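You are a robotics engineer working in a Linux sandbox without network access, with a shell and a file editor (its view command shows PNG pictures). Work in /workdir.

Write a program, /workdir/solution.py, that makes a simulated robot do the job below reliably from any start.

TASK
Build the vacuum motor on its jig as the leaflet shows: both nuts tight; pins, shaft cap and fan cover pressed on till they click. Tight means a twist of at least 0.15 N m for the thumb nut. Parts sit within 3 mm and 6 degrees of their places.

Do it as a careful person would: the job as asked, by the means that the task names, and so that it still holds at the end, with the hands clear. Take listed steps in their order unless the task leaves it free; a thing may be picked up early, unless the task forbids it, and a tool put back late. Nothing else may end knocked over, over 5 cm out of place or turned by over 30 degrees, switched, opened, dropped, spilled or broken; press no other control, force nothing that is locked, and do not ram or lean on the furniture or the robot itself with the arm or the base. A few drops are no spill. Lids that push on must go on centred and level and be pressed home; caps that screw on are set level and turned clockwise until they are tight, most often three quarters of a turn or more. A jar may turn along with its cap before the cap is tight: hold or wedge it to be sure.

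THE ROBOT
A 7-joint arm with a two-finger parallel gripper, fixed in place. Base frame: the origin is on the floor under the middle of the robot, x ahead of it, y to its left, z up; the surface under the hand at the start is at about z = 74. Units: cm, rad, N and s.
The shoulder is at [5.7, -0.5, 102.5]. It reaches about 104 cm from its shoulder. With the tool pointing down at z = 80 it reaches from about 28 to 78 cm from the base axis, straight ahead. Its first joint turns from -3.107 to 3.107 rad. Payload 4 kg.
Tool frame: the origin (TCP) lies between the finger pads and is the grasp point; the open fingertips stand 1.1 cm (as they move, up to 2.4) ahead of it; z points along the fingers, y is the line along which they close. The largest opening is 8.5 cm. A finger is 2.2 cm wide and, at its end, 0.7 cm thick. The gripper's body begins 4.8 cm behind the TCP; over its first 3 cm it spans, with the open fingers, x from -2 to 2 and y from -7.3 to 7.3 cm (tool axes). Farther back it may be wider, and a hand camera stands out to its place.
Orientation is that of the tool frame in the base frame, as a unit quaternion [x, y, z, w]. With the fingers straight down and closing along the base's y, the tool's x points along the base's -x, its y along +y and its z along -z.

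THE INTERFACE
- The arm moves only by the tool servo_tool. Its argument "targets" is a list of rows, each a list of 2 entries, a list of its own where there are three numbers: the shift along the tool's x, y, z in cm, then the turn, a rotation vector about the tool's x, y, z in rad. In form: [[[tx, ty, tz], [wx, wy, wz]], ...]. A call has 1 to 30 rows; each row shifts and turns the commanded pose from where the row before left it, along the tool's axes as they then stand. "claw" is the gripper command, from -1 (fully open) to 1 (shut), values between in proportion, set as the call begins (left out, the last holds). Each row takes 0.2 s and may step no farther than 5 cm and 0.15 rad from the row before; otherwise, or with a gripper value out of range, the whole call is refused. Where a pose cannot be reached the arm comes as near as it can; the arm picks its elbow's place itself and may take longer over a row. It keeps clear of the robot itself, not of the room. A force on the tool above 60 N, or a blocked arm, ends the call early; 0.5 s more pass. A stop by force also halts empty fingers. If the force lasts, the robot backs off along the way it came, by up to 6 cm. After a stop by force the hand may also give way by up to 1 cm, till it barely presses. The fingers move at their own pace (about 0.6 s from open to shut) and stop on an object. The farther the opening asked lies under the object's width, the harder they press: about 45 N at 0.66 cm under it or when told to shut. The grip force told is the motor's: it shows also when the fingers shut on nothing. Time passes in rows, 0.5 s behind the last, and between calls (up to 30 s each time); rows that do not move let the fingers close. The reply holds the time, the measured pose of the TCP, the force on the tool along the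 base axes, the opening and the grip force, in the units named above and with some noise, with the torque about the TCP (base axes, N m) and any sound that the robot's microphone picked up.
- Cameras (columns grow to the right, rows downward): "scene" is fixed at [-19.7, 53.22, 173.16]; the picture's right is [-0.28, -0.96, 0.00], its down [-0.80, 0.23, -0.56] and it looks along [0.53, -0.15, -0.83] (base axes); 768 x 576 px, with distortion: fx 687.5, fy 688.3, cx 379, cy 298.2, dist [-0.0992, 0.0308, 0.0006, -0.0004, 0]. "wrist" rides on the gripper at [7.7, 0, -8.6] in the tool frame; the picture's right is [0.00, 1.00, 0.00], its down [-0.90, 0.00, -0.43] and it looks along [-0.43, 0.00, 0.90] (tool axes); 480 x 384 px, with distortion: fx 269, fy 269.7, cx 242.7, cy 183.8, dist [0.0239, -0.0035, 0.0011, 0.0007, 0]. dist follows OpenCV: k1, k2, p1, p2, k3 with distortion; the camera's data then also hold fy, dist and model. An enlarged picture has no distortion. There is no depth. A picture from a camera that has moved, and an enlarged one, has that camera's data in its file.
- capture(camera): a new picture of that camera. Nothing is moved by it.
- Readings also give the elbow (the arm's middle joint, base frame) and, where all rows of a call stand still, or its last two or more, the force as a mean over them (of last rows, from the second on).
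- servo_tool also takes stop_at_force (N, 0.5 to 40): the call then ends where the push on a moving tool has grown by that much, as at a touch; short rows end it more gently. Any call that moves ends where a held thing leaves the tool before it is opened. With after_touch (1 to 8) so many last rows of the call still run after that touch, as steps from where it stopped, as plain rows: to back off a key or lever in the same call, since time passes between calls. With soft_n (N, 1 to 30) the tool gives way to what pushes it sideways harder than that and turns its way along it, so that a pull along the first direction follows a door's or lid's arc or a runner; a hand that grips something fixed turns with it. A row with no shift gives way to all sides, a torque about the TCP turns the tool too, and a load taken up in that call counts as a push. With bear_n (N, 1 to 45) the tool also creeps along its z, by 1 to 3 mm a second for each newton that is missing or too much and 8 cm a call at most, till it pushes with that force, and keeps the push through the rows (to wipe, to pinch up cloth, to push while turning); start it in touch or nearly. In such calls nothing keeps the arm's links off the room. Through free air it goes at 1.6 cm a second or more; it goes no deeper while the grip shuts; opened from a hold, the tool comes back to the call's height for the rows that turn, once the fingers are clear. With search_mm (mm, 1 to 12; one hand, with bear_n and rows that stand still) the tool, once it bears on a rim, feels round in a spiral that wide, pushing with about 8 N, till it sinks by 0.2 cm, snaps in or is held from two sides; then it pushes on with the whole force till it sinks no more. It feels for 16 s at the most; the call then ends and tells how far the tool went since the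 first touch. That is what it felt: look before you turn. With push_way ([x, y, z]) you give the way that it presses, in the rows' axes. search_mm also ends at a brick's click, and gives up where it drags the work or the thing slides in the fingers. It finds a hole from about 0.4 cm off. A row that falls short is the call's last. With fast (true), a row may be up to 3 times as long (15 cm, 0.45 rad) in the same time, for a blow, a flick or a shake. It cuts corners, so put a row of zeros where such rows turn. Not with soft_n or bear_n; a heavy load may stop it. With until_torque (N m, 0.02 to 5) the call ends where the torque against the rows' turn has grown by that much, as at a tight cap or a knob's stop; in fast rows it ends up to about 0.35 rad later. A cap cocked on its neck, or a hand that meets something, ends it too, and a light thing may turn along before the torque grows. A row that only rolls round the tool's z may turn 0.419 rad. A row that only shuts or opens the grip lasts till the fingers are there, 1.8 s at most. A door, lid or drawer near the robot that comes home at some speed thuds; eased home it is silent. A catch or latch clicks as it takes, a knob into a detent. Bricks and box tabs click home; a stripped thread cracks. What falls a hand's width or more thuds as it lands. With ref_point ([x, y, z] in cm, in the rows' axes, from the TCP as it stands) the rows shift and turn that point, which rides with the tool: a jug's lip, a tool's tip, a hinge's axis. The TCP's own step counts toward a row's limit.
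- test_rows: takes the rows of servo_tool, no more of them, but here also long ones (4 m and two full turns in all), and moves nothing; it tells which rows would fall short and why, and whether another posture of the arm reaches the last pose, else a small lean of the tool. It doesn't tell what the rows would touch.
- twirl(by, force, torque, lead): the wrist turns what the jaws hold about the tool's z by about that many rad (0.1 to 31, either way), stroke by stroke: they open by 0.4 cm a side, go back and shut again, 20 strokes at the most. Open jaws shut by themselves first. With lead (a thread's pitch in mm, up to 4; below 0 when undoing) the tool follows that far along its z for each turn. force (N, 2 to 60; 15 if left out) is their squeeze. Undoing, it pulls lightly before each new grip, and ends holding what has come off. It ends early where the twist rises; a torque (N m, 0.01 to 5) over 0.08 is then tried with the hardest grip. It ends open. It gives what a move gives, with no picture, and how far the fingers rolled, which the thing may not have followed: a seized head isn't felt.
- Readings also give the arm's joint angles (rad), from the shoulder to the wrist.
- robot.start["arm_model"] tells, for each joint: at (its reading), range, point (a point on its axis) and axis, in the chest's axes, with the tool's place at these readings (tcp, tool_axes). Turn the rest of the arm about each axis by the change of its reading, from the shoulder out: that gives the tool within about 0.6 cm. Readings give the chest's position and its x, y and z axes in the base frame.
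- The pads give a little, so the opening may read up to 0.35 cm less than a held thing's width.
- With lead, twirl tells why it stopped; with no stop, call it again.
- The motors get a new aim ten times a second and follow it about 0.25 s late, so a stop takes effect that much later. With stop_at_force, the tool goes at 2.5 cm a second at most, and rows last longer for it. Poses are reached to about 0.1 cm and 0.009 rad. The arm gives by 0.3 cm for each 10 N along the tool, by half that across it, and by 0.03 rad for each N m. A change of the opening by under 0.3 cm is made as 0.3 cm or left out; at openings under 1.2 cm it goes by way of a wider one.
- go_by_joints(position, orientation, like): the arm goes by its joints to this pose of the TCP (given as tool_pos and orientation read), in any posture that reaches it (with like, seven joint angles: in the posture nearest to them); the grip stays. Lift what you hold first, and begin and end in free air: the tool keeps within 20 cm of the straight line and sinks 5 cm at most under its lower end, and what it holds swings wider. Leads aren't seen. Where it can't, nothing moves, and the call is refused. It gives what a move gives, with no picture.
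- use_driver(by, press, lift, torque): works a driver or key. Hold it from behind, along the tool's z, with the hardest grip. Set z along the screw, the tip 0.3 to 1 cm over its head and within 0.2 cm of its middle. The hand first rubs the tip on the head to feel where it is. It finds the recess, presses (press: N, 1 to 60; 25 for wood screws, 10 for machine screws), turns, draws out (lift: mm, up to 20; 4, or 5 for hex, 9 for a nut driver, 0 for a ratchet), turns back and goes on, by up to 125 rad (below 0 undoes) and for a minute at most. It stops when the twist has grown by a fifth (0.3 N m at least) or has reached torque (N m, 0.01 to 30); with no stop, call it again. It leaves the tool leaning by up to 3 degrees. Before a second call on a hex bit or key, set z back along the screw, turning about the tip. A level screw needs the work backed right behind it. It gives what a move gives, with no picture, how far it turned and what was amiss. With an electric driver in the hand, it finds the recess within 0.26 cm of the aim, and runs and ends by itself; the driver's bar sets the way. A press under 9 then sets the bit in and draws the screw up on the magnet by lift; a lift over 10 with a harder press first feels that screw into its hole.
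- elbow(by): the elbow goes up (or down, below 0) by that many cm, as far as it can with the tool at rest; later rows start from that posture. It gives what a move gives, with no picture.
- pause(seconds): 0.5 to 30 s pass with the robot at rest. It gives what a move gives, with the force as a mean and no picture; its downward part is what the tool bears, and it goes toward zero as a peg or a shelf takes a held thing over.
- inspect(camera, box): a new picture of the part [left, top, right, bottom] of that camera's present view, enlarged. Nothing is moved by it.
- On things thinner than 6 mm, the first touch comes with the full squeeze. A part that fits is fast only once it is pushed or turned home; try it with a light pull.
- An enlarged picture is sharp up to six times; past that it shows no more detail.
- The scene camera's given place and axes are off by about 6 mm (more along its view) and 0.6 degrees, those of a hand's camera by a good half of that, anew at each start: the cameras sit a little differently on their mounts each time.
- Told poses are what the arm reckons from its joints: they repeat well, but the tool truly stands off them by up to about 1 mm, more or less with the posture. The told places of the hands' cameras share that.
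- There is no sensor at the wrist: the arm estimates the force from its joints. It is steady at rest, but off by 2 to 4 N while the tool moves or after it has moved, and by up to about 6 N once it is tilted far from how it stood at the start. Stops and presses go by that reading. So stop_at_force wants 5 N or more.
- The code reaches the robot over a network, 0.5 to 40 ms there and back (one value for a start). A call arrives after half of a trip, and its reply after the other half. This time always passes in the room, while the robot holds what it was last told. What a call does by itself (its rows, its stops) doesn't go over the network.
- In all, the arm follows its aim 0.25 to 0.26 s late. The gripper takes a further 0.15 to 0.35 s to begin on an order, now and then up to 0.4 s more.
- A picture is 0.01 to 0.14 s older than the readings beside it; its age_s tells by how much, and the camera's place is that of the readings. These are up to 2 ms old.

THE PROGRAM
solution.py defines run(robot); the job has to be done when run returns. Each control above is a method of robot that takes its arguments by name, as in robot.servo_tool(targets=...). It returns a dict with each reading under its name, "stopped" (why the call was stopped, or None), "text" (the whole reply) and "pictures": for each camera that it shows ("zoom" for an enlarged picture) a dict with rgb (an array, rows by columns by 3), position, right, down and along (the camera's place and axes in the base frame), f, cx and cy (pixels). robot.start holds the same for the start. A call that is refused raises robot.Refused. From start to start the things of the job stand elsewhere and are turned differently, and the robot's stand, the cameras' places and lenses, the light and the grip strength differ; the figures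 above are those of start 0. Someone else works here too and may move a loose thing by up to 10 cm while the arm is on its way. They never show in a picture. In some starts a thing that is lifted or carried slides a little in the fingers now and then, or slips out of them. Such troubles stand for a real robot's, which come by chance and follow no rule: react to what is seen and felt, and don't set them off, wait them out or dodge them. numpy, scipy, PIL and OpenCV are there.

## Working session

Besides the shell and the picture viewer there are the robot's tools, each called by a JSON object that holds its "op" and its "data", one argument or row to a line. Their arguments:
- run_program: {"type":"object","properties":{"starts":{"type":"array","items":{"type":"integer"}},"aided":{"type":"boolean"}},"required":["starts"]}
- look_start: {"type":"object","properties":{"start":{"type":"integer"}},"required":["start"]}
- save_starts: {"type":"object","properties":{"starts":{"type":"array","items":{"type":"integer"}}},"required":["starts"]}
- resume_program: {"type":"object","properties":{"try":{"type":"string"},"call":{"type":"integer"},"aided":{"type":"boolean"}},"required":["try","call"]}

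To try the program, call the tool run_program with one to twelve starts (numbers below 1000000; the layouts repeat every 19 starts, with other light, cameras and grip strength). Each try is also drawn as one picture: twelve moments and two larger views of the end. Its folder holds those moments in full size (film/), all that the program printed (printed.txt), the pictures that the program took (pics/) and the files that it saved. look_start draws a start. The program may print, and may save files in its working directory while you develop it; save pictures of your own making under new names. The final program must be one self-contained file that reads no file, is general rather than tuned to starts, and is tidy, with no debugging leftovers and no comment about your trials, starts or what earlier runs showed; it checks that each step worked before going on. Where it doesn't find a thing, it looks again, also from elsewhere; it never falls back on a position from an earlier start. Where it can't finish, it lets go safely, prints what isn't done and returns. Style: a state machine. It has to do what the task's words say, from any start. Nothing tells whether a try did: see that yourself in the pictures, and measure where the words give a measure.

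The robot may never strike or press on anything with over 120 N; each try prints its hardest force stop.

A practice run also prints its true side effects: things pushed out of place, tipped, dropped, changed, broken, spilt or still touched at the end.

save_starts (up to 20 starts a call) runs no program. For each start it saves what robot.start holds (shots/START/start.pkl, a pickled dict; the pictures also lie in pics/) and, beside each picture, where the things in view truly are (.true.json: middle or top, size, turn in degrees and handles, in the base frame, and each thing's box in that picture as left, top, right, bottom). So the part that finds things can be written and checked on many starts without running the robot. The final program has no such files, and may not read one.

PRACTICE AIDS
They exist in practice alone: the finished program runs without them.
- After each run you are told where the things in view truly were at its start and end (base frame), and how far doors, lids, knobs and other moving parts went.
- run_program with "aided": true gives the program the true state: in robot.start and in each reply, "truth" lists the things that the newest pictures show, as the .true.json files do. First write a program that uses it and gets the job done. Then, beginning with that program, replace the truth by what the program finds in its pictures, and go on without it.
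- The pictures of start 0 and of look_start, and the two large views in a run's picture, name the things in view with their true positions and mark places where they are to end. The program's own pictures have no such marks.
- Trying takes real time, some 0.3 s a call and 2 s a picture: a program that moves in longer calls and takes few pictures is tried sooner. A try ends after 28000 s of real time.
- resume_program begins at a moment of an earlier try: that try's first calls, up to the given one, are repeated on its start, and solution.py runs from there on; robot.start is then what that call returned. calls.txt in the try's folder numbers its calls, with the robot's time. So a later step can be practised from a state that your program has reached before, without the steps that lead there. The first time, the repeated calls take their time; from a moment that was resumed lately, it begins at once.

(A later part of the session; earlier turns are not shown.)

```bash
cd /workdir; cat dev/m7_arm.py; cat dev/m3_parts.py
```

```text
from m6_hand import *


# ---------------------------------------------------------------- the robot

STILL = [[0.0, 0.0, 0.0], [0.0, 0.0, 0.0]]


class Dropped(Trouble):
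    """What the fingers held is no longer between them."""


class Arm:
    """Moves the tool and takes pictures with the hand's camera."""

    def __init__(self, robot):
        self.robot = robot
        self.lens = robot.start["pictures"]["wrist"]
        self.drift = np.zeros(6)
        self.mounts, self.mount_error = [], np.eye(4)
        self.held, self.held_width, self.clicks, self.fell_short = None, 0.0, 0, False
        self.pose = self.aim = self.reply = None
        self.note(robot.start)
        self.mount = inverse(self.told) @ eye_of(self.lens)

    def note(self, reply, doubt=1.0):
        """Takes in a reply. The pose that the motors aim at is reckoned from the rows; doubt tells how far that
        reckoning gives way to the measured pose, which the joints' friction scatters."""
        before = self.pose
        self.clicks += reply is not self.reply and reply.get("heard") in ("snap", "click")
        self.fell_short = "out of reach" in reply.get("text", "")
        self.reply, self.opening, self.joints = reply, reply["opening"], np.array(reply["joint angles"])
        self.told = pose(reply["tool_pos"], Rotation.from_quat(reply["orientation"]).as_matrix())
        self.pose = pose(self.told[:3, 3] + self.drift[:3], turn(self.drift[3:]) @ self.told[:3, :3])
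        off = step_of(inverse(self.aim) @ self.pose) if doubt < 1 else None
        near = doubt < 1 and np.linalg.norm(off[:3]) < 0.3 and np.linalg.norm(off[3:]) < 0.025
        self.aim = self.aim @ nudge(doubt * off) if near else self.pose
        if self.held:
            self.held.pose = self.pose @ inverse(before) @ self.held.pose
            if self.opening < self.held_width - min(0.6, 0.55 * self.held_width):
                name, self.held = self.held.kind.name, None
                raise Dropped(f"the {name} left the fingers")
        return reply

    def run(self, path, rest=1, **options):
        """Goes through the poses, and tells why it stopped short of the last one, if it did."""
        path = path + path[-1:] * rest
        for first in range(0, len(path), 30):
            part = path[first:first + 30]
            steps = [step_of(inverse(a) @ b) for a, b in zip([self.aim] + part, part)]
            reply = self.robot.servo_tool(targets=[[step[:3].tolist(), step[3:].tolist()] for step in steps], **options)
            self.aim = part[-1]
            if self.note(reply, 1.0 if reply["stopped"] else 0.3)["stopped"] or self.fell_short:
                return reply["stopped"] or "out of reach"
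        return None

    def move(self, goal, within=0.4, pace=4.0, **options):
        """Goes straight to the goal, and again where it ends too far off."""
        for _ in range(3):
            stopped = self.run(straight_path(self.aim, goal, pace), **options)
            if stopped or apart(self.pose, goal) < within:
                return stopped
        return None

    def swing(self, path, joints):
        """Goes to the path's end by the joints, into that posture; where that is refused, along the path by rows."""
        goal = path[-1]
        axes = Rotation.from_matrix(turn(-self.drift[3:]) @ goal[:3, :3]).as_quat()
        try:
            reply = self.robot.go_by_joints(position=(goal[:3, 3] - self.drift[:3]).tolist(), orientation=axes.tolist(),
                                            like=joints.tolist())
        except self.robot.Refused:
            return self.run(rows_through([self.aim] + path))
        self.aim = goal
        return self.note(reply, 1.0 if reply["stopped"] else 0.3)["stopped"]

    def feel(self, way, force, pace=0.5):
        """Goes along way (a shift in the base frame) till the push has grown by force; tells whether it did."""
        return bool(self.run(straight_path(self.aim, pose(way) @ self.aim, pace), stop_at_force=force))

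    def creep(self, way, pace=0.1):
        """Moves the motors' aim by way (a shift in the base frame), whether the tool can follow or not."""
        count = int(np.ceil(np.linalg.norm(way) / pace - 0.01))
        row = [(self.pose[:3, :3].T @ way / count).tolist(), STILL[1]]
        return self.note(self.robot.servo_tool(targets=[row] * count))

    def bear(self, way, force, seconds, **options):
        """Pushes along the direction way with that force."""
        way = (self.pose[:3, :3].T @ way).tolist()
        rows = [STILL] * int(seconds / 0.2)
        return self.note(self.robot.servo_tool(targets=rows, bear_n=force, push_way=way, **options))

    def open_to(self, opening):
        self.held = None
        self.note(self.robot.servo_tool(targets=[STILL], claw=float(np.clip(1 - 2 * opening / WIDEST, -1, 1))), 0.0)

    def rise(self, height):
        return self.move(raised(self.aim, height), within=1.0)

    def picture(self, points=None, box=(0, 0, 480, 384)):
        """A picture, enlarged round the points or to the box."""
        if points is not None:
            seen = carry(inverse(self.pose @ self.mount @ self.mount_error), points)
            pixels = [self.lens["cx"], self.lens["cy"]] + self.lens["f"] * seen[:, :2] / np.maximum(seen[:, 2:], 1)
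            size = np.array(self.lens["rgb"].shape[1::-1])
            low, high = np.clip(pixels.min(0), 0, size), np.clip(pixels.max(0), 0, size)
            half = size * np.clip(((high - low) / size).max(), 1 / 6, 1) / 2
            middle = np.clip((low + high) / 2, half, size - half)
            box = np.concatenate([middle - half, middle + half])
        data = self.robot.inspect(camera="wrist", box=[int(round(edge)) for edge in box])["pictures"]["zoom"]
        eye = eye_of(data)
        if self.mounts is not None:
            self.mounts.append(step_of(inverse(self.told @ self.mount) @ eye))
        tool = eye @ inverse(self.mount)
        self.drift = np.concatenate([tool[:3, 3] - self.told[:3, 3], step_of(tool @ inverse(self.told))[3:]])
        self.note(self.reply, 0.0)
        return Picture(data, eye @ self.mount_error, hand_at(self.pose, self.opening))

    def overview(self):
        """A picture from the fixed camera."""
        height, width = self.robot.start["pictures"]["scene"]["rgb"].shape[:2]
        data = self.robot.inspect(camera="scene", box=[0, 0, width, height])["pictures"]["zoom"]
        return Picture(data, eye_of(data))

    def picture_of(self, thing, margin=0.8):
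        return self.picture(np.vstack([thing.skin + s * margin * axis for s in SIDES for axis in (X, Y, Z)]))

    def settle_mount(self, pictures):
        """Fixes the camera's told place on the tool as the mean of those seen, and measures by pictures of the open
        fingers how its true place differs."""
        self.mount, self.mounts = self.mount @ nudge(np.mean(self.mounts, axis=0)), None
        fingers, about = Thing(OPEN_FINGERS, np.eye(4)), pose(BETWEEN_PADS, self.mount[:3, :3])
        for picture in pictures:
            picture.eye, picture.hand = self.mount, None
        for spread in ((0.4, 0.4, 0.4, 0, 0, 0.01), (0.1, 0.1, 0.2, 0, 0, 0.01)):
            fingers.pose, _ = fit(fingers, pictures, spread, about=about)
        self.mount_error = inverse(fingers.pose @ self.mount) @ self.mount

    def view_pose(self, point, distance, yaw, slant):
        """The tool's pose that shows the point in the free upper half of the picture.

        The camera is on the hand's side toward yaw and looks that way, slant from straight down."""
        ray = turn(Y * 0.2) @ self.mount[:3, 2]
        axes = hand_axes(yaw, slant + angle_between(ray, Z))
        return pose(point - axes @ (self.mount[:3, 3] + distance * ray), axes)
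from m2_shapes import *


# ---------------------------------------------------------------- the things on the bench

UPRIGHT, LEANING, LYING, INVERTED = (spin(Y, np.radians(tilt)) for tilt in (0, 60, 90, 180))
EITHER_WAY_UP = 1.7


class Kind:
    """A thing's shape, with its origin on its axis at its foot as the leaflet shows it.

    solids: what it is made of. paint: colour patches on it. edges: what a picture shows of it.
    barrels: its cylinders whose straight outlines show. period: the turn about z after which it looks the same
    (0 for a round thing). rests: the ways in which it may lie, the usual one first. most_tilt: how far from upright
    it is looked for after a fall. underside: more edges, which count once it has toppled.
    """

    def __init__(self, name, solids, edges, paint=(), barrels=(), period=0.0, rests=(UPRIGHT,), most_tilt=np.pi,
                 underside=()):
        self.name, self.solids, self.paint, self.period = name, list(solids), list(paint), period
        self.edges, self.most_tilt, self.underside = np.vstack(edges), most_tilt, list(underside)
        self.barrels = [self.solids[k] for k in barrels]
        self.skin = np.vstack([solid.skin() for solid in self.solids])
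        self.middle = (self.skin.min(0) + self.skin.max(0)) / 2
        self.radius = np.linalg.norm(self.skin - self.middle, axis=1).max()
        self.height = self.skin[:, 2].max()
        self.rests = [self.settled(rest) for rest in rests]

    def settled(self, rest):
        """The rest's pose over a floor at z = 0, with the thing's middle above the origin."""
        x, y, _ = carry(rest, self.middle)
        return shift(-x, -y, -carry(rest, self.skin)[:, 2].min()) @ rest

    def rests_as(self, attitude):
        return any(abs(rest[2, 2] - attitude[2, 2]) < 0.01 for rest in self.rests)

    def outline(self, eye):
        underside = self.underside if unit(eye - self.middle)[2] < 0.3 else []
        return np.vstack([self.edges] + underside + [flanks(barrel, eye) for barrel in self.barrels])


class Thing:
    """One thing of a kind, where it was last seen or put."""

    def __init__(self, kind, place):
        self.kind, self.pose = kind, place

    @property
    def middle(self):
        return carry(self.pose, self.kind.middle)

    @property
    def skin(self):
        return carry(self.pose, self.kind.skin)

    def distance(self, points):
        return distance_to(self.kind.solids, carry(inverse(self.pose), points))


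class Assembly:
    """Things that move as one, taken as a kind whose own frame is the base frame."""

    def __init__(self, things):
        self.solids = list(things)
        self.skin = np.vstack([thing.skin for thing in things])
        self.middle = (self.skin.min(0) + self.skin.max(0)) / 2
        self.radius = np.linalg.norm(self.skin - self.middle, axis=1).max()

    def outline(self, eye):
        return np.vstack([placed(thing.pose, thing.kind.outline(carry(inverse(thing.pose), eye)))
                          for thing in self.solids])


def hole(radius, z, at=(0.0, 0.0)):
    return Round(radius, z - 0.1, z + 0.01, "dark", at=at)


PLATE_TOP = 1.5
JIG_PIN = np.array([3.1, -2.9])
ROD = np.array([0.0, 3.5])
PIN_HOLE = np.array([4.7, 0.0])
SCREWS = [(a * 7.8, b * 5.3) for a in (-1, 1) for b in (-1, 1)]
VENTS = [4.7 * level(a)[:2] for a in np.radians([-45, -15, 15, 45])]
SOCKET = np.array([4.71, 0.0])
PIN_RESTS = [(-5.6, 0.0), (-1.2, 0.0)]
SIDES = (-1, 1)

JIG = Kind(
    "jig",
    [Box((-9, 9), (-6.5, 6.5), (0, PLATE_TOP), "pale", 0.6)]
    + [Round(0.28, PLATE_TOP, 2.7, at=s * JIG_PIN) for s in SIDES],
    [rectangle((-8.98, 8.98), (-6.48, 6.48), 1.44, 1.0)] + [circle(0.2, PLATE_TOP, at, 12) for at in SCREWS],
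    barrels=(1, 2), period=np.pi)

STAND = Kind(
    "stand",
    [Box((-7, 7), (-2.2, 2.2), (0, 3.15), "dim", 0.3), Box((-8, 8), (-2.2, 2.2), (0, 0.3), None, 0.3)],
    [rectangle((-7, 7), (-2.19, 2.19), 3.15, 0.4), circle(1.25, 3.13, SOCKET, 40),
     *[circle(0.22, 3.05, at, 14) for at in PIN_RESTS], *[circle(0.32, 3.15, at, 14) for at in PIN_RESTS]],
    paint=[hole(1.2, 3.15, SOCKET)], period=2 * np.pi)

LEAFLET = Kind(
    "leaflet",
    [Box((-21.1, 21.1), (0, 30), (-0.2, 0), "pale")],
    [rectangle((-21.1, 21.1), (0, 30), 0)] + [line((-20, y, 0), (20, y, 0)) for y in (0.8, 9.5, 18.3, 27.0)],
    period=2 * np.pi)
LEAFLET_TILT = spin(X, np.radians(60))

FRAME = Kind(
    "end frame",
    [Round(0.24, 5.2, 11.6, at=s * ROD) for s in SIDES] + [Round(0.5, 0.6, 5.2, at=s * ROD) for s in SIDES]
    + [Box((s * 2.2, s * 5.5), (-1.04, 1.04), (0, 4.16), "dim") for s in SIDES]
    + [Box((-5.68, 5.68), (-4.58, 4.58), (0, 0.6), "dim", 2.9), Round(1.75, 0, 1.52, "dim", bore=1.32)],
    [both_ways([line((-2.7, 4.58, 0.6), (2.7, 4.58, 0.6), 12), circle(0.313, 0.6, JIG_PIN),
                circle(2.95, 0.6, (2.7, 1.6), 10, (0.1, 1.6)), circle(2.95, 0.6, (-2.7, 1.6), 10, (1.7, 3.2)),
                circle(0.675, 0.6, (2.9, 2.7)), rectangle((2.21, 5.51), (-1.04, 1.04), 4.16),
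                circle(0.23, 4.16, PIN_HOLE, 12), circle(0.5, 5.2, ROD, 12), circle(0.145, 11.7, ROD, 8)]),
     circle(1.757, 1.52), circle(1.327, 1.52)],
    barrels=(0, 1, 2, 3), period=np.pi, most_tilt=2.0)

BEARING = Kind(
    "bearing",
    [Round(1.235, 0, 0.8, "pale", bore=0.41)],
    [circle(radius, z, count=32) for radius, z in ((1.075, 0.81), (0.656, 0.81), (0.417, 0.72), (1.235, 0.76))],
    paint=[Round(1.075, -0.01, 0.81, "red", bore=0.656), Round(0.4, 0.1, 0.7, "dark")],
    most_tilt=EITHER_WAY_UP, underside=[circle(1.235, 0.04, count=32)])

STATOR = Kind(
    "stator",
    [Box((-2.9, 2.9), (-4.15, 4.15), (0.8, 3.76), "dim", 1.7), Round(2.9, 0, 4.6, bore=2.2, at=(0, 0))],
    [both_ways([line((2.9, -2.3, 3.77), (2.9, 2.3, 3.77), 14), line((-1, 4.15, 3.77), (1, 4.15, 3.77), 8),
                circle(1.7, 3.77, (1.2, 2.45), 8, (0.2, 1.4)), circle(1.7, 3.77, (-1.2, 2.45), 8, (1.75, 2.95)),
                circle(0.286, 3.73, ROD), circle(2.15, 3.73, count=10, arc=(-0.4, 0.4))])],
    paint=[Round(2.1, 3.7, 3.8, "dark")]
    + [Round(0.35, 4.0, 4.62, "warm", at=s * 2.58 * level(a)[:2]) for s in SIDES for a in np.linspace(0.8, 2.34, 9)],
    period=np.pi, most_tilt=EITHER_WAY_UP,
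    underside=[both_ways([line((2.9, -2.3, 0.8), (2.9, 2.3, 0.8), 14), line((-1, 4.15, 0.8), (1, 4.15, 0.8), 8),
                          circle(1.7, 0.8, (1.2, 2.45), 8, (0.2, 1.4)), circle(1.7, 0.8, (-1.2, 2.45), 8, (1.75, 2.95))])])

ROTOR = Kind(
    "rotor",
    [Round(0.4, 0, 1.18, "pale"), Round(1.19, 1.38, 3.33, "warm"), Round(1.98, 4.55, 7.5, "dim"),
     Round(0.6, 8.9, 9.55, "pale"), Round(0.4, 9.55, 13.8, "pale"), Round(0.6, 1.18, 1.38),
     Round(1.1, 3.33, 4.55, "warm", top_radius=1.75), Round(1.8, 7.5, 8.6, "warm", top_radius=1.5),
     Round(1.5, 8.6, 8.9, top_radius=0.7)],
    [circle(0.36, 0, count=14), circle(1.19, 1.42), circle(1.19, 3.33), circle(1.98, 4.55), circle(1.98, 7.5),
     circle(0.6, 9.55, count=14), circle(0.36, 13.83, count=14)],
    barrels=(0, 1, 2, 3, 4), rests=(LYING,))

HOLDER = Kind(
    "brush holder",
    [Box((-2.7, 0.93), (-0.7, 0.7), (0, 1.4), "warm"), Box((0.93, 2.39), (-1, 1), (0, 1.37), "dark", 0.15),
     Box((-3.41, -2.7), (-0.5, 0.5), (0.2, 1.2), "dim")],
    [rectangle((-2.7, 0.935), (-0.7, 0.7), 1.41, 0.1), rectangle((0.935, 2.39), (-0.995, 0.995), 1.37, 0.2),
     rectangle((-3.41, -2.7), (-0.5, 0.5), 1.2, 0.1), circle(0.267, 1.38)],
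    paint=[hole(0.3, 1.4)], period=2 * np.pi, most_tilt=EITHER_WAY_UP,
    underside=[rectangle((-2.7, 0.935), (-0.7, 0.7), 0, 0.1), rectangle((0.935, 2.39), (-0.995, 0.995), 0, 0.2)])

PIN = Kind(
    "lock pin",
    [Round(0.585, 1.5, 2.59, "red"), Round(0.197, 0.15, 1.5, "red"), Round(0.05, 0, 0.15, "red", top_radius=0.197)],
    [circle(0.585, 1.5), circle(0.585, 2.52), circle(0.52, 2.59), circle(0.08, 0, count=8)],
    barrels=(0, 1), rests=(LYING, INVERTED))

BRACKET = Kind(
    "fan bracket",
    [Round(6.39, 1.59, 1.78, "dim"), Round(5.91, 1.78, 2.08, "dim", bore=0.69),
     Round(1.77, 2.08, 2.94, "dim", bore=1.32), Box((-2.9, 2.9), (-4.2, 4.2), (0, 1.59), None, 1.7)],
    [circle(6.395, 1.78), circle(1.773, 2.95), circle(1.322, 2.9), circle(0.69, 2.3),
     both_ways([circle(0.272, 2.09, ROD, 14)] + [circle(0.371, 2.09, at, 12) for at in VENTS])],
    paint=[hole(0.65, 2.3)] + [Round(0.37, 2.0, 2.1, "hole", at=s * at) for s in SIDES for at in VENTS],
    period=np.pi, most_tilt=1.2)

NUT = Kind(
    "thumb nut",
    [Round(1.07, 0.8, 1.65, "warm", bore=0.27), Round(0.61, 0, 0.8, "warm", bore=0.27)],
    [circle(1.072, 1.64, count=32), circle(0.273, 1.64), circle(0.613, 0)],
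    paint=[Round(0.27, 0.05, 1.6, "dark")], barrels=(0, 1), rests=(UPRIGHT, LYING, LEANING, INVERTED),
    underside=[circle(1.072, 0.8, count=32), circle(0.273, 0)])

SPACER = Kind(
    "spacer",
    [Round(0.85, 0, 0.95, "warm", bore=0.42)],
    [circle(0.85, 0.94, count=32), circle(0.425, 0.93), circle(0.85, 0.05)],
    paint=[Round(0.42, 0.1, 0.9, "dark")], barrels=(0,), rests=(UPRIGHT, LYING), most_tilt=EITHER_WAY_UP)

IMPELLER = Kind(
    "impeller",
    [Round(5.49, 0, 1.0, "pale", bore=1.53), Round(1.78, 1.0, 2.11, bore=1.53), Round(1.53, 0, 0.25, bore=0.42)],
    [circle(5.49, 1.01), circle(1.533, 2.11, count=40), circle(1.78, 2.11), circle(0.42, 0.22)],
    paint=[hole(0.42, 0.25)], most_tilt=1.2)

COLLAR = Kind(
    "collar",
    [Round(0.74, 0.17, 0.87, "pale", bore=0.42), Round(1.19, 0, 0.17, "pale", bore=0.42)],
    [circle(1.194, 0.16, count=32), circle(0.428, 0.86), circle(0.73, 0.86)],
    paint=[Round(0.42, 0.1, 0.8, "dark")], barrels=(0,), rests=(UPRIGHT, spin(Y, 2.14), INVERTED),
    underside=[circle(0.428, 0), circle(1.194, 0, count=32)])

CAP = Kind(
    "shaft cap",
    [Round(0.7, 0, 1.8, "warm"), Round(0.7, 1.8, 2.0, "warm", top_radius=0.51)],
    [circle(0.698, 0), circle(0.42, 0), circle(0.51, 2.0), circle(0.698, 1.8)],
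    barrels=(0,), rests=(LYING, UPRIGHT))

COVER = Kind(
    "fan cover",
    [Round(6.3, 0, 3.45, bore=2.0), Round(6.15, 3.45, 4.25, "pale", bore=2.0, top_radius=2.3),
     Round(2.17, 4.2, 5.47, bore=1.98)],
    [circle(6.25, 3.5), circle(1.983, 5.5, count=48), circle(2.17, 5.45)],
    paint=[hole(1.6, 5.0)], most_tilt=1.2)

SEAL = Kind(
    "inlet seal",
    [Round(2.89, 0.05, 0.92, "blue", bore=2.24)],
    [circle(2.894, 0.9), circle(2.242, 0.9), circle(2.894, 0.12), circle(2.242, 0.12)],
    most_tilt=EITHER_WAY_UP)
```

```bash
cd /workdir; cat dev/m9_plan.py
```

```text
from m8_bench import *


# ---------------------------------------------------------------- how each part can be held

class Grip:
    """A way to hold a part. The pads close along y of frame and touch the patch that xs and zs span in it.

    lowest: how far down the upright part the fingertips may reach where it is built in; None for a grip that only
    serves to move it. flat: the pads meet faces that lie one way only, not a cylinder round the part's axis.
    hub: the part is wider farther down, so that lowest holds wherever it is put.
    play: how far the part may hang askew between the pads.
    """

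    def __init__(self, width, xs, zs, lowest=None, frame=UPRIGHT, flat=False, hub=False, play=0.01):
        self.width, self.lowest, self.frame, self.flat, self.hub = width, lowest, frame, flat, hub
        self.play = np.array([0, 0, 0, play, 0, 0])
        self.patch = np.array([(x, 0, z) for x in np.unique(np.linspace(*xs, 5)) for z in np.linspace(*zs, 7)])


ENDWISE, CROSSWISE = spin(X, np.pi / 2), spin(Z, np.pi / 2)
GRIPS = {
    FRAME: [Grip(2.08, (3.3, 5.4), (1.8, 4.1), 1.0, flat=True, hub=True)],
    BEARING: [Grip(2.47, (0, 0), (0.05, 0.75), 0.05)],
    STATOR: [Grip(5.8, (-1.5, 1.5), (1.3, 3.7), 1.0, CROSSWISE, flat=True), Grip(6.45, (0, 0), (3.85, 4.55), flat=True)],
    ROTOR: [Grip(0.8, (0, 0), (11.8, 13.7), 11.0), Grip(3.96, (0, 0), (4.7, 7.4), 3.7)],
    HOLDER: [Grip(2.0, (1.3, 2.3), (0.1, 1.3), 1.05, flat=True), Grip(1.4, (-1.2, -0.4), (0.1, 1.3), flat=True),
             Grip(1.4, (-2.6, -1.8), (0.1, 1.3), flat=True),
             Grip(5.8, (-0.5, 0.5), (0.3, 1.1), None, shift(-0.5) @ CROSSWISE, flat=True)],
    PIN: [Grip(1.17, (0, 0), (1.7, 2.55), 1.62), Grip(1.17, (0, 0), (1.6, 2.55), 0.85),
          Grip(2.6, (0, 0), (-0.1, 0.1), None, shift(z=1.3) @ ENDWISE)],
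    BRACKET: [Grip(3.54, (0, 0), (2.2, 2.9), 2.25, hub=True)],
    NUT: [Grip(2.14, (0, 0), (0.9, 1.6), 1.1)],
    SPACER: [Grip(1.7, (0, 0), (0.1, 0.9), 0.2)],
    IMPELLER: [Grip(3.56, (0, 0), (1.2, 2.05), 1.2, hub=True)],
    COLLAR: [Grip(1.48, (0, 0), (0.3, 0.85), 0.45, hub=True), Grip(2.38, (0, 0), (0.0, 0.17))],
    CAP: [Grip(1.4, (0, 0), (0.8, 1.8), 0.7), Grip(2.0, (-0.4, 0.4), (-0.4, 0.4), None, shift(z=1.0) @ ENDWISE)],
    COVER: [Grip(4.34, (0, 0), (4.5, 5.4), 4.45, hub=True)],
    SEAL: [Grip(0.92, (0, 0), (0.1, 0.9), 0.5, shift(y=2.42), play=0.08)],
}


class Target:
    """Where a part is to go next. goals are pairs of a pose and its cost; way is the side from which the part comes,
    in its own axes. entry: how far from the goal it meets what takes it, 0 on the mat. release: how far from the goal
    the fingers let it go. caught: from how near the goal it stays where it is if they let it go early.
    step: the leaflet's step, if the part is built in there. gap: how far the goals lie over the mat."""

    def __init__(self, goals, grips, way=Z, entry=0.0, release=0.0, caught=0.0, step=None, gap=0.0):
        self.goals, self.grips, self.way, self.step, self.gap = goals, grips, way, step, gap
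        self.entry, self.release, self.caught = entry, release, caught


class Grasp:
    """A grip with the tool's pose on the part; the fingers come to it by spare wider than the part."""

    def __init__(self, grip, tool, cost, spare=1.0):
        self.grip, self.tool, self.cost = grip, tool, cost
        self.opening = min(grip.width + spare, WIDEST)
        self.let_go = max(grip.width + 0.5, 1.3)


class Move:
    """A part's way from where it lies to one of a target's goals."""

    def __init__(self, thing, grasp, target, goal, cost):
        self.thing, self.grasp, self.target, self.goal, self.cost = thing, grasp, target, goal, cost
        self.origin, self.sighted = thing.pose, np.eye(4)


def turns_of(period, step=np.pi / 12):
    """The turns about z by multiples of the period, or in small steps all round where there is none."""
    return [spin(Z, angle) for angle in np.arange(0, 2 * np.pi - 0.01, period or step)]


def pad_seats(grip, frame, axes, limits, cramped):
    """Where the TCP goes so that the pads bear best on the patch, and how well they do (0 to 1); with cramped, the
    best for each of several shifts to the side.

    Each limit is a direction and the least level along it that the fingertips may reach."""
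    patch, tip = carry(frame, grip.patch), tip_of(grip.width)
    middle = patch.mean(0)
    flat = (patch - middle) @ axes
    x, depth = (grid.ravel() for grid in np.meshgrid(np.arange(-1.5, 1.51, 0.05), np.arange(-0.4, 2.0, 0.05)))
    offsets = np.column_stack([x, np.zeros_like(x), tip - depth])
    corners = np.vstack([tip_corners(grip.width), tip_corners(min(grip.width + 1.0, WIDEST))])
    allowed = np.ones(len(x), bool)
    for way, least in limits:
        allowed &= middle @ way + (corners @ axes.T @ way).min() - offsets @ axes.T @ way >= least
    x, depth, offsets = x[allowed], depth[allowed], offsets[allowed]
    within = np.minimum(PAD - np.abs(x[:, None] + flat[:, 0]), depth[:, None] - flat[:, 2])
    bite = np.sqrt(np.clip(within / 0.6, 0, 1)).mean(1)
    merit = bite - 0.02 * np.abs(x) - 0.01 * depth
    for aim in (-1.0, -0.75, -0.5, 0.0, 0.5, 0.75, 1.0) if cramped else (None,):
        if len(merit):
            best = np.argmax(merit - np.abs(x - aim) * 10 if cramped else merit)
            if bite[best] > 0.12:
                yield middle - axes @ offsets[best], bite[best]


def awkwardness(tool):
    """A cost for the hand's tilt and for a strained posture; endless where the arm can't be there."""
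    tilt = np.arccos(np.clip(-tool[2, 2], -1, 1))
    if tilt > 1.35:
        return np.inf
    joints = joints_for(tool)
    strain = 0.08 * joints[6] ** 2 + 0.5 * max(0.4 - joints[5], 0) + 2 * max(joints[3] - 2.1, joints[5] - 1.45, 0)
    return tilt ** 2 + strain if slack(joints) >= 0 else np.inf


def grip_axes(thing, target):
    """The grips of the target, each with its frame on the thing, the hand's axes and a cost."""
    axis = thing.pose[:3, :3] @ target.way
    for grip in target.grips:
        rolls = (0.0, -0.25, 0.25) if grip.flat and not target.entry else (0.0,)
        for own_turn in turns_of(thing.kind.period * grip.flat):
            frame = thing.pose @ own_turn @ grip.frame
            slope = abs(frame[2, 1])
            pitches = np.radians(np.arange(0, 360, 15)) if slope < 0.55 else ()
            for roll, pitch, flip in product(rolls, pitches, (0.0, np.pi) if grip.flat else (0.0,)):
                axes = frame[:3, :3] @ turn(Y * pitch) @ turn(Z * flip) @ turn(X * roll)
                if -axes[2, 2] > 0.22 and axes[:, 2] @ axis < 0.01:
                    yield grip, frame, axes, 12 * abs(roll) + 1.5 * slope + 0.5 * (grip.lowest is None)


def grasps_of(thing, target, cramped=False):
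    """All the ways to take the thing where it lies that also let it be put at the target; with cramped, also those
    that hold it off the pads' middle or come to it with less to spare."""
    floor, axis = thing.skin[:, 2].min(), thing.pose[:3, :3] @ target.way
    for grip, frame, axes, cost in grip_axes(thing, target):
        lowest = grip.lowest if target.entry or grip.hub else (thing.kind.skin @ target.way).min() + 0.1 - target.gap
        limits = [(Z, floor + 0.08), (axis, thing.pose[:3, 3] @ axis + lowest)]
        for place, bite in pad_seats(grip, frame, axes, limits, cramped):
            for spare in (1.0, 0.5) if cramped else (1.0,):
                yield Grasp(grip, inverse(thing.pose) @ pose(place, axes), cost + 0.8 * (1 - bite) + 1 - spare, spare)


class Planner:
    """Weighs the ways to move one thing among the others."""

    def __init__(self, bench, thing, others):
        self.bench, self.thing, self.others, self.known = bench, thing, others, {}

    def strain(self, tool):
        """A cost for the arm's posture, and for a pose at which something has gone wrong before."""
        key = tuple(np.round(tool[:3].ravel(), 1) + 0.0)
            self.known[key] = awkwardness(tool) + sum(0.4 + 1.5 * (np.abs(old - tool)[:3, :3].max() < 0.45)
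                                                      for old in self.bench.shunned if apart(old, tool) < 3)

    def crowding(self, tool, grip, opening, steps, things):
        """A cost for coming near things at that pose and on the way to it."""
        key = (grip, opening, len(things), *np.round(tool[:3].ravel(), 1) + 0.0)
            gap = clearance(tool, grip.width, self.others, self.bench.floor, 0.4)
            for step in steps:
                if gap > 0.06:
                    gap = min(gap, clearance(pose(step) @ tool, opening, things, self.bench.floor, 0.4))
            self.known[key] = 3 * (0.4 - gap) if gap > 0.06 else np.inf

    def taking(self, grasp):
        return self.crowding(self.thing.pose @ grasp.tool, grasp.grip, grasp.opening, [0 * Z, 1.5 * Z, 4 * Z],
                             self.others + [self.thing])

    def putting(self, grasp, target, goal):
        back = goal[:3, :3] @ target.way * (target.entry - target.release + 1.0)
        return self.crowding(goal @ pose(target.way * target.release) @ grasp.tool, grasp.grip, grasp.let_go,
                             [0 * Z, back / 2, back, 4 * Z], self.others)

    def best(self, target, held=None, cramped=False):
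        """The best move to the target, or None; held is the grasp where the fingers have the thing already.

        The costs are added up stage by stage, always for the choice that is cheapest so far."""
        least = min((cost for _, cost in target.goals), default=np.inf)
        short, queue, tickets = pose(target.way * target.release), [], counter()

        def offer(cost, stage, grasp, goal=None):
            if np.isfinite(cost):
                heappush(queue, (cost, next(tickets), stage, grasp, goal))

        if held:
            offer(least, "goals", held)
        for grasp in () if held else grasps_of(self.thing, target, cramped):
            offer(least + grasp.cost + self.strain(self.thing.pose @ grasp.tool), "taking", grasp)
        while queue:
            cost, _, stage, grasp, goal = heappop(queue)
            if stage == "taking":
                offer(cost + self.taking(grasp), "goals", grasp)
            elif stage == "goals":
                for goal, more in target.goals:
                    offer(cost - least + more + self.strain(goal @ short @ grasp.tool), "putting", grasp, goal)
            elif stage == "putting":
                offer(cost + self.putting(grasp, target, goal), "done", grasp, goal)
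            else:
                return Move(self.thing, grasp, target, goal, cost)
        return None

    def hardship(self, cramped=False):
        """The cost of the easiest way to pick the thing up."""
        thing, least = self.thing, np.inf
        grasps = grasps_of(thing, Target([], GRIPS[thing.kind], thing.pose[2, :3]), cramped)
        costs = [(grasp.cost + self.strain(thing.pose @ grasp.tool), grasp) for grasp in grasps]
        for cost, grasp in sorted(costs, key=lambda pair: pair[0]):
            if cost < least:
                least = min(least, cost + self.taking(grasp))
        return least

    def stuck(self):
        return np.isinf(self.hardship()) and np.isinf(self.hardship(cramped=True))

    def halt(self, target, spots=4):
        """The best move of the thing, as it lies, to a free place from which it can go on to the target, or None;
        and the cost of going on from there."""
        thing, known = self.thing, {}
        if self.stuck():
            return None, np.inf

        def onward(goal):
            axis = goal[:3, 2] if thing.kind.period == 0 else goal[:3, :2].ravel()
            key = (*np.round(carry(goal, thing.kind.middle)), *np.round(axis, 1) + 0.0)
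            if key not in known:
                move = Planner(self.bench, Thing(thing.kind, goal), self.others).best(target)
                known[key] = move.cost if move else np.inf
            return known[key]

        rest = at_rest(thing, self.bench.floor)
        settles = rest[2, :3] @ thing.pose[2, :3] > 0.8 or thing.kind in (ROTOR, PIN)
        halt = on_the_mat(self.bench, thing, rest if settles else thing.pose, spots=spots)
        halt.goals = [(goal, cost + 2 * min(onward(goal), 8.0)) for goal, cost in halt.goals]
        move = self.best(halt) or self.best(halt, cramped=True)
        return move, onward(move.goal) if move else np.inf


def free_spots(bench, thing, most):
    """Places on the mat, handy to the arm and with room round them, other than where the thing lies."""
    cells = CELLS[::3, ::3].reshape(-1, 3)
    reach = np.linalg.norm((cells - SHOULDER)[:, :2], axis=1)
    size = np.linalg.norm((thing.skin - thing.middle)[:, :2], axis=1).max()
    edge = ndimage.distance_transform_edt(bench.table)[::3, ::3].ravel() * MAP_CELL - size
    usable = (reach > 40) & (reach < 70) & (edge > 3) & (np.linalg.norm(cells - thing.middle, axis=1) > 5)
    usable &= np.abs(heading((cells - SHOULDER).T)) < FARTHEST_LEFT
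    cells, reach, room = cells[usable], reach[usable], edge[usable]
    for other in bench.things(but=thing):
        room = np.minimum(room, np.min([other.distance(cells + Z * z) for z in (0.5, 1.7, 5.0)], axis=0) - size)
    costs = (0.25 * np.maximum(6 - room, 0) + ((reach - 54) / 16) ** 2
             + 0.1 * np.maximum(20 + size - np.linalg.norm(cells - bench.jig.middle, axis=1), 0)
             + np.linalg.norm(cells - thing.middle, axis=1) / 100)
    spots = []
    for k in np.argsort(costs):
        if room[k] > 1.2 and all(np.linalg.norm(cells[k] - spot) > 6 for spot, _ in spots):
            spots.append((np.append(cells[k, :2], bench.floor), costs[k]))
        if len(spots) == most:
            break
    return spots


def on_the_mat(bench, thing, rest, gap=0.0, spots=4):
    """The target of putting the thing down somewhere free, to lie as in the pose rest; a gap under it leaves the
    fingertips room."""
    rest = shift(z=gap) @ thing.kind.settled(pose(axes=rest[:3, :3]))
    goals = [(pose(spot) @ yaw @ rest, cost) for spot, cost in free_spots(bench, thing, spots)
             for yaw in turns_of(0.0, np.pi / 6)]
    return Target(goals, GRIPS[thing.kind], rest[2, :3], gap=gap)
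```

```bash
cd /workdir; cat dev/m6_hand.py; cat dev/m4_vision.py
```

```text
from m5_finder import *


# ---------------------------------------------------------------- the hand's shape and the arm's reach

SHOULDER = np.array([6.0, 0.0, 102.5])
UPPER_ARM, FOREARM, WRIST = 42.1, 31.4, 30.95
WIDEST = 8.52
PAD = 1.1


def tip_of(opening):
    """How far the fingertips stand ahead of the TCP."""
    return np.sqrt(5.715 ** 2 - (opening / 2 - 0.49) ** 2) - 3.28


def tip_corners(opening):
    return np.array([(x, s * (opening / 2 + y), tip_of(opening)) for x in (-PAD, PAD) for y in (0, 0.7) for s in SIDES])


def hand_at(tool, opening):
    return Thing(hand_kind(round(float(opening), 1)), tool)


@lru_cache(None)
def hand_kind(opening):
    """The gripper in the tool frame; what lies farther from the fingertips has more of a margin round it."""
    gap, tip = opening / 2, tip_of(opening)
    finger = [(PAD, gap, gap + 0.7, tip - 3.75, tip), (0.7, gap, gap + 1.35, tip - 3.9, tip - 0.62),
              (1.4, gap, gap + 3.0, tip - 6.1, tip - 3.8), (1.5, gap + 1.5, 7.1, -9.0, tip - 4.6),
              (2.0, 0.6 * gap, 5.5, -6.0, tip - 5.95)]
    solids = [Box((-x, x), (s * y0, s * y1), (z0, z1)) for x, y0, y1, z0, z1 in finger for s in SIDES]
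    solids += [Box((-2.0, 2.0), (-5.5, 5.5), (-10.2, -4.8)),
               Box((-5.9, 0), (-2.1, 2.1), (-12.5, -7.9)), Box((6.0, 10.5), (-2.8, 2.8), (-14.0, -7.7)),
               Box((0, 8.4), (-5.0, 5.0), (-17.2, -13.2)), Round(4.1, -14, -10.0), Round(5.2, -36, -14)]
    return Kind("hand", solids, [np.zeros((0, 6))])


OPEN_FINGERS = Kind(
    "open fingers",
    [Box((-1.05, 1.05), (s * 4.33, s * 4.9), (-2.65, 1.0)) for s in SIDES],
    [line((x, s * y, 0.35), (x, s * y, z), 16)
     for x, y, z in ((PAD, 4.95, -2.45), (PAD, 4.42, -2.45), (-PAD, 4.28, -2.25)) for s in SIDES]
    + [line((-0.5, s * 4.28, 1.05), (0.5, s * 4.28, 1.05), 8) for s in SIDES]
    + [line((PAD, s * 4.53, -2.7), (PAD, s * 4.93, -2.7), 8) for s in SIDES])
BETWEEN_PADS = np.array([0.0, 0.0, -0.5])


def tool_at(joints):
    """The tool's pose at these joint angles, to within a cm or so."""
    upper = turn(Z * joints[0]) @ turn(Y * joints[1])
    fore = upper @ turn(-Z * joints[2]) @ turn(Y * joints[3])
    axes = fore @ turn(-Z * joints[4]) @ turn(Y * joints[5]) @ turn(Z * (np.pi - joints[6]))
    return pose(SHOULDER + UPPER_ARM * upper[:, 2] + FOREARM * fore[:, 2] + WRIST * axes[:, 2], axes)


def joints_for(tool, like=np.zeros(7)):
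    """The joint angles for the pose with the elbow up, and with the wrist turned the way nearest to like."""
    way = wrist_of(tool) - SHOULDER
    length = np.linalg.norm(way)
    raised = np.arccos(np.clip((UPPER_ARM ** 2 + length ** 2 - FOREARM ** 2) / (2 * UPPER_ARM * length), -1, 1))
    folded = np.arccos(np.clip((length ** 2 - UPPER_ARM ** 2 - FOREARM ** 2) / (2 * UPPER_ARM * FOREARM), -1, 1))
    bearing, leaning = heading(way), np.arccos(way[2] / length) - raised
    x, _, z = tool[:3, :3].T @ turn(Z * bearing) @ turn(Y * (leaning + folded))
    swing = like[4] + wrap(-heading(z) - like[4], np.pi)
    bend = np.arctan2(z @ level(-swing), z[2])
    roll = like[6] + wrap(np.pi - heading(x @ turn(-Z * swing) @ turn(Y * bend)) - like[6])
    return np.array([bearing, leaning, 0.0, folded, swing, bend, roll])


def wrist_of(tool):
    return tool[:3, 3] - WRIST * tool[:3, 2]


def slack(joints):
    """How near the arm is to a limit of its joints; below 0 it is beyond one."""
    return min(joints[3] - 0.32, 2.38 - joints[3], 1.9 - abs(joints[5]), 2.7 - abs(joints[6]))


def raised(tool, height):
    """The pose that much higher, drawn toward the robot and leant outward as far as the arm's joints ask."""
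    tool = shift(z=height) @ tool
    for _ in range(12):
        way = wrist_of(tool) - SHOULDER
        over = np.linalg.norm(way[:2]) - np.sqrt(72.6 ** 2 - way[2] ** 2)
        tool = pose(-max(over, 0.0) * level(heading(way))) @ tool
        if joints_for(tool)[5] < 1.92:
            break
        tool = pose(tool[:3, 3], turn(0.05 * np.cross(level(heading(way)), Z)) @ tool[:3, :3])
    return tool


def gap_between(one, others, most):
    """The least distance between one thing and the others, or most where it is more than that."""
    skin = one.skin
    for other in others:
        if one.distance(other.middle) < other.kind.radius + most:
            near = skin[np.linalg.norm(skin - other.middle, axis=1) < other.kind.radius + most]
            if len(near):
                most = min(most, other.distance(near).min())
            if most > 0 and other.kind.radius < 10:
                most = min(most, one.distance(other.skin).min())
            if most <= 0:
                break
    return most


def clearance(tool, opening, things, floor, most=0.5):
    """How far hand and forearm keep from the things; below 0 where they touch them or the floor."""
    hand, (bearing, leaning) = hand_at(tool, opening), joints_for(tool)[:2]
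    if hand.skin[:, 2].min() < floor - 0.03:
        return -1.0
    elbow = SHOULDER + UPPER_ARM * (np.sin(leaning) * level(bearing) + np.cos(leaning) * Z)
    forearm = np.linspace(wrist_of(tool), elbow, 9)
    for thing in things:
        if thing.middle[2] + thing.kind.radius > forearm[:, 2].min() - 7:
            most = min(most, thing.distance(forearm).min() - 6.0)
    return gap_between(hand, things, most)


def joint_path(start, first, goal, last):
    """Poses and joint angles from start to goal, a row apart, as the joints turn evenly from first to last."""
    misses = [step_of(inverse(tool_at(joints)) @ tool) for tool, joints in ((start, first), (goal, last))]
    rough = [tool_at(joints) for joints in np.linspace(first, last, 7)]
    rows = max(max(np.linalg.norm(step[:3]) / 4.7, np.linalg.norm(step[3:]) / 0.143)
               for step in (step_of(inverse(a) @ b) for a, b in zip(rough, rough[1:])))
    count = 2 + int(6 * rows)
    angles = np.linspace(first, last, count)
    return [tool_at(joints) @ nudge(miss) for joints, miss in zip(angles, np.linspace(*misses, count))], angles


def straight_path(start, goal, pace=4.0, turn_pace=0.13):
    """Poses on the straight line from start to goal, no more than a row apart."""
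    step = step_of(inverse(start) @ goal)
    count = 1 + int(max(np.linalg.norm(step[:3]) / pace, np.linalg.norm(step[3:]) / turn_pace))
    return [start @ nudge(step * k / count) for k in range(1, count + 1)]


def rows_through(poses):
    return [row for a, b in zip(poses, poses[1:]) if not np.allclose(a, b, atol=0.005)
            for row in straight_path(a, b, 4.95, 0.149)] or poses[-1:]
from m3_parts import *


# ---------------------------------------------------------------- pictures and how a shape is fitted to them

def ramp(value, low, high):
    return np.clip((value - low) / (high - low), 0.0, 1.0)


def eye_of(data):
    axes = Rotation.from_matrix(np.column_stack([data["right"], data["down"], data["along"]])).as_matrix()
    return pose(data["position"], axes)


class Picture:
    """An undistorted picture with the pose of its camera (x right, y down, z along the view).

    hand is the gripper as it stood at that moment, for it may hide things.
    """

    def __init__(self, data, eye, hand=None):
        self.rgb, self.f = data["rgb"], data["f"]
        self.centre = np.array([data["cx"], data["cy"]])
        self.size = np.array(self.rgb.shape[1::-1])
        self.eye, self.hand = eye, hand
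        self.tone = cv2.GaussianBlur(np.log(self.rgb.astype(np.float32) + 25), (0, 0), 0.8)
        self.grains = {}

    def project(self, points):
        seen = (points - self.eye[:3, 3]) @ self.eye[:3, :3]
        return self.centre + self.f * seen[..., :2] / np.maximum(seen[..., 2:], 0.5)

    def inside(self, pixels, margin=2):
        near = np.abs(pixels - (self.size - 1) / 2) <= (self.size - 1) / 2 - margin
        return near[..., 0] & near[..., 1]

    def scale(self, point):
        """Pixels to the cm at that point."""
        return self.f / max((point - self.eye[:3, 3]) @ self.eye[:3, 2], 0.5)

    def read(self, layer, pixels, outside=0.0):
        """The layer's values at the pixels."""
        index = np.rint(pixels).astype(np.int32)
        values = layer[np.clip(index[..., 1], 0, self.size[1] - 1), np.clip(index[..., 0], 0, self.size[0] - 1)]
        return np.where(self.inside(pixels, 0), values, np.float32(outside))

    def normals(self, points, directions):
        along = self.project(points + 0.01 * directions) - self.project(points)
        along /= np.maximum(np.linalg.norm(along, axis=-1, keepdims=True), 1e-9)
        return along[..., ::-1] * [1, -1]

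    def grain(self, blur):
        """Edges as complex numbers: the size tells how clear one is, the angle is twice that of its normal."""
        blur = 1.5 ** round(np.log(max(blur, 0.7)) / np.log(1.5))
        if blur not in self.grains:
            self.grains = dict(list(self.grains.items())[-2:])
            tone = cv2.GaussianBlur(self.tone, (0, 0), blur)
            slope = (cv2.Sobel(tone, -1, 1, 0) + 1j * cv2.Sobel(tone, -1, 0, 1)) * (np.hypot(blur, 1.0) / 8)
            field = (slope ** 2).sum(2)
            self.grains[blur] = (field / (np.abs(field) + 0.09 ** 2)).astype(np.complex64)
        return self.grains[blur]

    def agreement(self, pixels, normals, blur):
        """How well edges with these normals lie at the pixels, from -1 to 1."""
        return (self.read(self.grain(blur), pixels) * (normals[..., 0] - 1j * normals[..., 1]) ** 2).real

    @cached_property
    def colours(self):
        """How much each pixel is of each named colour, from 0 to 1."""
        red, green, blue = np.moveaxis(np.log(cv2.GaussianBlur(self.rgb.astype(np.float32), (0, 0), 0.8) + 10), 2, 0)
        warm, cold, light = red - green, blue - green, np.maximum(np.maximum(red, green), blue)
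        shades = {"mat": ramp(-warm, 0.14, 0.28) * ramp(-cold, 0.0, 0.1),
                  "red": ramp(warm, 0.25, 0.5) * ramp(warm + 2 * cold, -0.2, 0.2),
                  "blue": ramp(cold, 0.15, 0.35) * ramp(-warm, 0.15, 0.35),
                  "dark": ramp(np.percentile(light, 70) - light, 0.5, 1.1)}
        shades["warm"] = ramp(warm - cold, 0.25, 0.6) * (1 - shades["red"])
        shades["dim"] = 1 - np.max([shades[name] for name in ("mat", "red", "blue", "warm")], axis=0)
        shades["pale"] = shades["dim"] * (1 - shades["dark"])
        shades["hole"] = np.maximum(shades["mat"], shades["dark"])
        return {name: shade.astype(np.float16) for name, shade in shades.items()}

    def edge_offsets(self, pixels, normals, reach):
        """How far along each normal the likeliest edge lies within reach (pixels), and how clear it is (0 to 1)."""
        count = int(np.ceil(reach)) + 2
        steps = np.arange(-count, count + 1.0)
        spots = pixels[:, None] + steps[:, None] * normals[:, None]
        side = normals[:, None, ::-1] * [1, -1]
        profile = sum(cv2.remap(self.tone, (spots + k * side).astype(np.float32), None, cv2.INTER_LINEAR,
                                borderMode=cv2.BORDER_REPLICATE) for k in (-1.5, 0.0, 1.5)) / 3
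        slope = np.linalg.norm(profile[:, 2:] - profile[:, :-2], axis=2) / 2
        before, here, after = slope[:, :-2], slope[:, 1:-1], slope[:, 2:]
        clear = np.where((here >= before) & (here > after), here ** 2 / (here ** 2 + 0.045 ** 2), 0.0)
        best = np.argmax(clear * here ** 0.3 * np.exp(-(steps[2:-2] / reach) ** 2), axis=1)
        pick = np.arange(len(pixels)), best
        fine = 0.5 * (before[pick] - after[pick]) / np.minimum(before[pick] - 2 * here[pick] + after[pick], -1e-9)
        return steps[2:-2][best] + np.clip(fine, -0.5, 0.5), clear[pick]


def in_sight(points, eye, things):
    """Which points none of the things hides from eye."""
    way = eye - points
    length = np.linalg.norm(way, axis=1)[:, None]
    steps = np.cumsum(np.clip(0.03 * 1.2 ** np.arange(64), 0.0, np.linspace(0.25, 0.5, 64))) + 0.09
    rays = points[:, None] + (np.minimum(steps, length - 4.0) / length)[..., None] * way[:, None]
    hidden = np.zeros(rays.shape[:2], bool)
    for thing in things:
        near = np.linalg.norm(rays - thing.middle, axis=2) < thing.kind.radius
        if near.any():
            hidden[near] |= thing.distance(rays[near]) < -0.035
    return ~hidden.any(1)


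def shown_edges(thing, picture, others=()):
    """The edge samples of the thing, in its own frame, that the picture should show."""
    eye = picture.eye[:3, 3]
    edges = thing.kind.outline(carry(inverse(thing.pose), eye))
    rays = edges[:, :3] - carry(inverse(thing.pose), eye)
    edges = edges[np.abs((rays * edges[:, 3:]).sum(1)) < 0.97 * np.linalg.norm(rays, axis=1)]
    edges = edges[picture.inside(picture.project(carry(thing.pose, edges[:, :3])), 3)]
    screens = [thing] + [other for other in list(others) + [picture.hand] if other not in (None, thing)]
    return edges[in_sight(carry(thing.pose, edges[:, :3]), eye, screens)]


def misfits(picture, place, edges, reach):
    """For edge samples at that place: the points, how far the picture's edges lie off them (cm), how that changes
    as a point moves, and how clear the edges are. reach is in cm."""
    points = carry(place, edges[:, :3])
    if not len(points):
        return points, np.zeros(0), points, np.zeros(0)
    pixels, normals = picture.project(points), picture.normals(points, edges[:, 3:] @ place[:3, :3].T)
    scale = picture.scale(points.mean(0))
    offsets, clear = picture.edge_offsets(pixels, normals, np.clip(reach * scale, 1.5, 30))
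    depth = (points - picture.eye[:3, 3]) @ picture.eye[:3, 2]
    slopes = np.column_stack([picture.f * normals, -((pixels - picture.centre) * normals).sum(1)])
    slopes = slopes @ picture.eye[:3, :3].T / (depth[:, None] * scale)
    return points, offsets / scale, slopes, clear * picture.inside(pixels)


def trust(picture, point, offsets, clear, reach):
    """Weights for misfits, which fall off as they grow beyond what reach allows."""
    return clear / (1 + (offsets / max(reach / 2.5, 0.7 / picture.scale(point))) ** 2) ** 2


def seek(thing, views, spread, about):
    """The step, drawn within the spread, that lays the thing's edges best on those of the pictures."""
    dice, best, width = np.random.default_rng(0), np.zeros(6), np.array(spread, float)
    size = max(np.max(width[:3]), np.max(width[3:]) * thing.kind.radius * 0.6)
    while size > 0.08:
        steps = np.vstack([best, best + dice.normal(size=(700, 6)) * width])
        scores = -0.006 * ((steps / spread) ** 2).sum(1)
        turns = Rotation.from_rotvec(steps[:, 3:]).as_matrix()
        for picture, edges in views:
            edges = edges[::1 + len(edges) // 120]
            points = carry(thing.pose, edges[:, :3])
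            moved = np.einsum("kij,nj->kni", turns, carry(inverse(about), points)) + steps[:, None, :3]
            normals = picture.normals(points, edges[:, 3:] @ thing.pose[:3, :3].T)
            blur = min(0.2 * size, 0.15 * thing.kind.radius) * picture.scale(thing.middle)
            scores += picture.agreement(picture.project(carry(about, moved)), normals, blur).mean(1) / len(views)
        best, width, size = steps[np.argmax(scores)], width * 0.45, size * 0.45
    return best


def fit(thing, pictures, spread, others=(), about=None):
    """Fits the thing to the pictures. Gives its pose and the share of its edges that the pictures bear out.

    spread tells how far it may be off: shifts along and turns round the axes of the pose about, which is the
    thing's middle with the base's axes unless it is given.
    """
    spread = np.maximum(spread, 1e-4)
    about = pose(thing.middle) if about is None else about

    def views_at(place):
        views = [(picture, shown_edges(Thing(thing.kind, place), picture, screens)) for picture in pictures]
        return [view for view in views if len(view[1]) >= 12]

    def place_of(step):
        return about @ nudge(step) @ inverse(about) @ thing.pose

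    screens = [other for other in others if other is not thing]
    views = views_at(thing.pose)
    if not views:
        return thing.pose, 0.0
    step = seek(thing, views, spread, about)
    views = views_at(place_of(step))
    for reach in (0.2, 0.15, 0.12, 0.09, 0.07, 0.06):
        matrix, pull = np.diag(spread ** -2.0), -step / spread ** 2
        for picture, edges in views:
            points, offsets, slopes, clear = misfits(picture, place_of(step), edges, reach)
            slopes = slopes @ about[:3, :3]
            rows = np.hstack([slopes, np.cross(carry(inverse(about), points) - step[:3], slopes)])
            noise = 0.05 + 1.0 / picture.scale(thing.middle)
            weighted = rows.T * trust(picture, thing.middle, offsets, clear, reach) / noise ** 2
            matrix, pull = matrix + weighted @ rows, pull + weighted @ offsets
        step = step + np.linalg.solve(matrix, pull)
    return place_of(step), support(place_of(step), views)


def support(place, views):
    """The share of the edges in the views that lie on clear edges of the pictures."""
    shares = []
    for picture, edges in views:
        points = carry(place, edges[:, :3])
        normals = picture.normals(points, edges[:, 3:] @ place[:3, :3].T)
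        shares.append(picture.agreement(picture.project(points), normals, 0.025 * picture.scale(points.mean(0))))
    shares = np.concatenate(shares + [[0.0]])
    return float(shares.sum() / max(len(shares), 40))


def traced(thing, picture, others):
    """The thing's kind with its edges moved onto those that the picture shows."""
    kind, edges = copy(thing.kind), shown_edges(thing, picture, others)
    points, offsets, slopes, clear = misfits(picture, thing.pose, edges, 0.06)
    edges[:, :3] = carry(inverse(thing.pose), points + slopes * (offsets / (slopes ** 2).sum(1))[:, None])
    kind.edges, kind.barrels, kind.underside = edges[clear > 0.4], [], []
    return kind


def fit_mount(thing, pictures, others, pivot):
    """Fits a level thing together with how the camera leans about the pivot, a point in the camera's axes.
    Gives the thing's pose and that lean."""
    eyes, step = [picture.eye for picture in pictures], np.zeros(8)
    spread = np.array([2.0, 2.0, 1.0, 0.002, 0.002, 0.1, 0.005, 0.005])
    about, place = pose(thing.middle), thing.pose
    for slack, reach in ((0.5, 0.1), (0.1, 0.1), (0.0, 0.1), (0.0, 0.08), (0.0, 0.06), (0.0, 0.06)):
        matrix, pull = np.diag(spread ** -2.0), -step / spread ** 2
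        for picture in pictures:
            seen = Thing(thing.kind, place)
            if slack:
                seen.pose, _ = fit(seen, [picture], slack * np.array([1, 1, 0.5, 0.02, 0.02, 0.06]), others=())
            edges = shown_edges(seen, picture, [other for other in others if other is not thing])
            points, offsets, slopes, clear = misfits(picture, seen.pose, edges, reach)
            weights = trust(picture, thing.middle, offsets, clear, reach) / 0.06 ** 2
            offsets = offsets + (slopes * (points - carry(place, edges[:, :3]))).sum(1)
            leaning = np.cross(slopes @ picture.eye[:3, :3], carry(inverse(picture.eye), points) - pivot)
            rows = np.hstack([slopes, np.cross(points - about[:3, 3], slopes), leaning[:, :2]])
            matrix, pull = matrix + rows.T * weights @ rows, pull + rows.T * weights @ offsets
        step = step + np.linalg.solve(matrix, pull)
        place = about @ nudge(step[:6]) @ inverse(about) @ thing.pose
        lean = pose(pivot, turn([*step[6:], 0.0])) @ pose(-pivot)
        for picture, eye in zip(pictures, eyes):
            picture.eye = eye @ lean
    return place, lean
```

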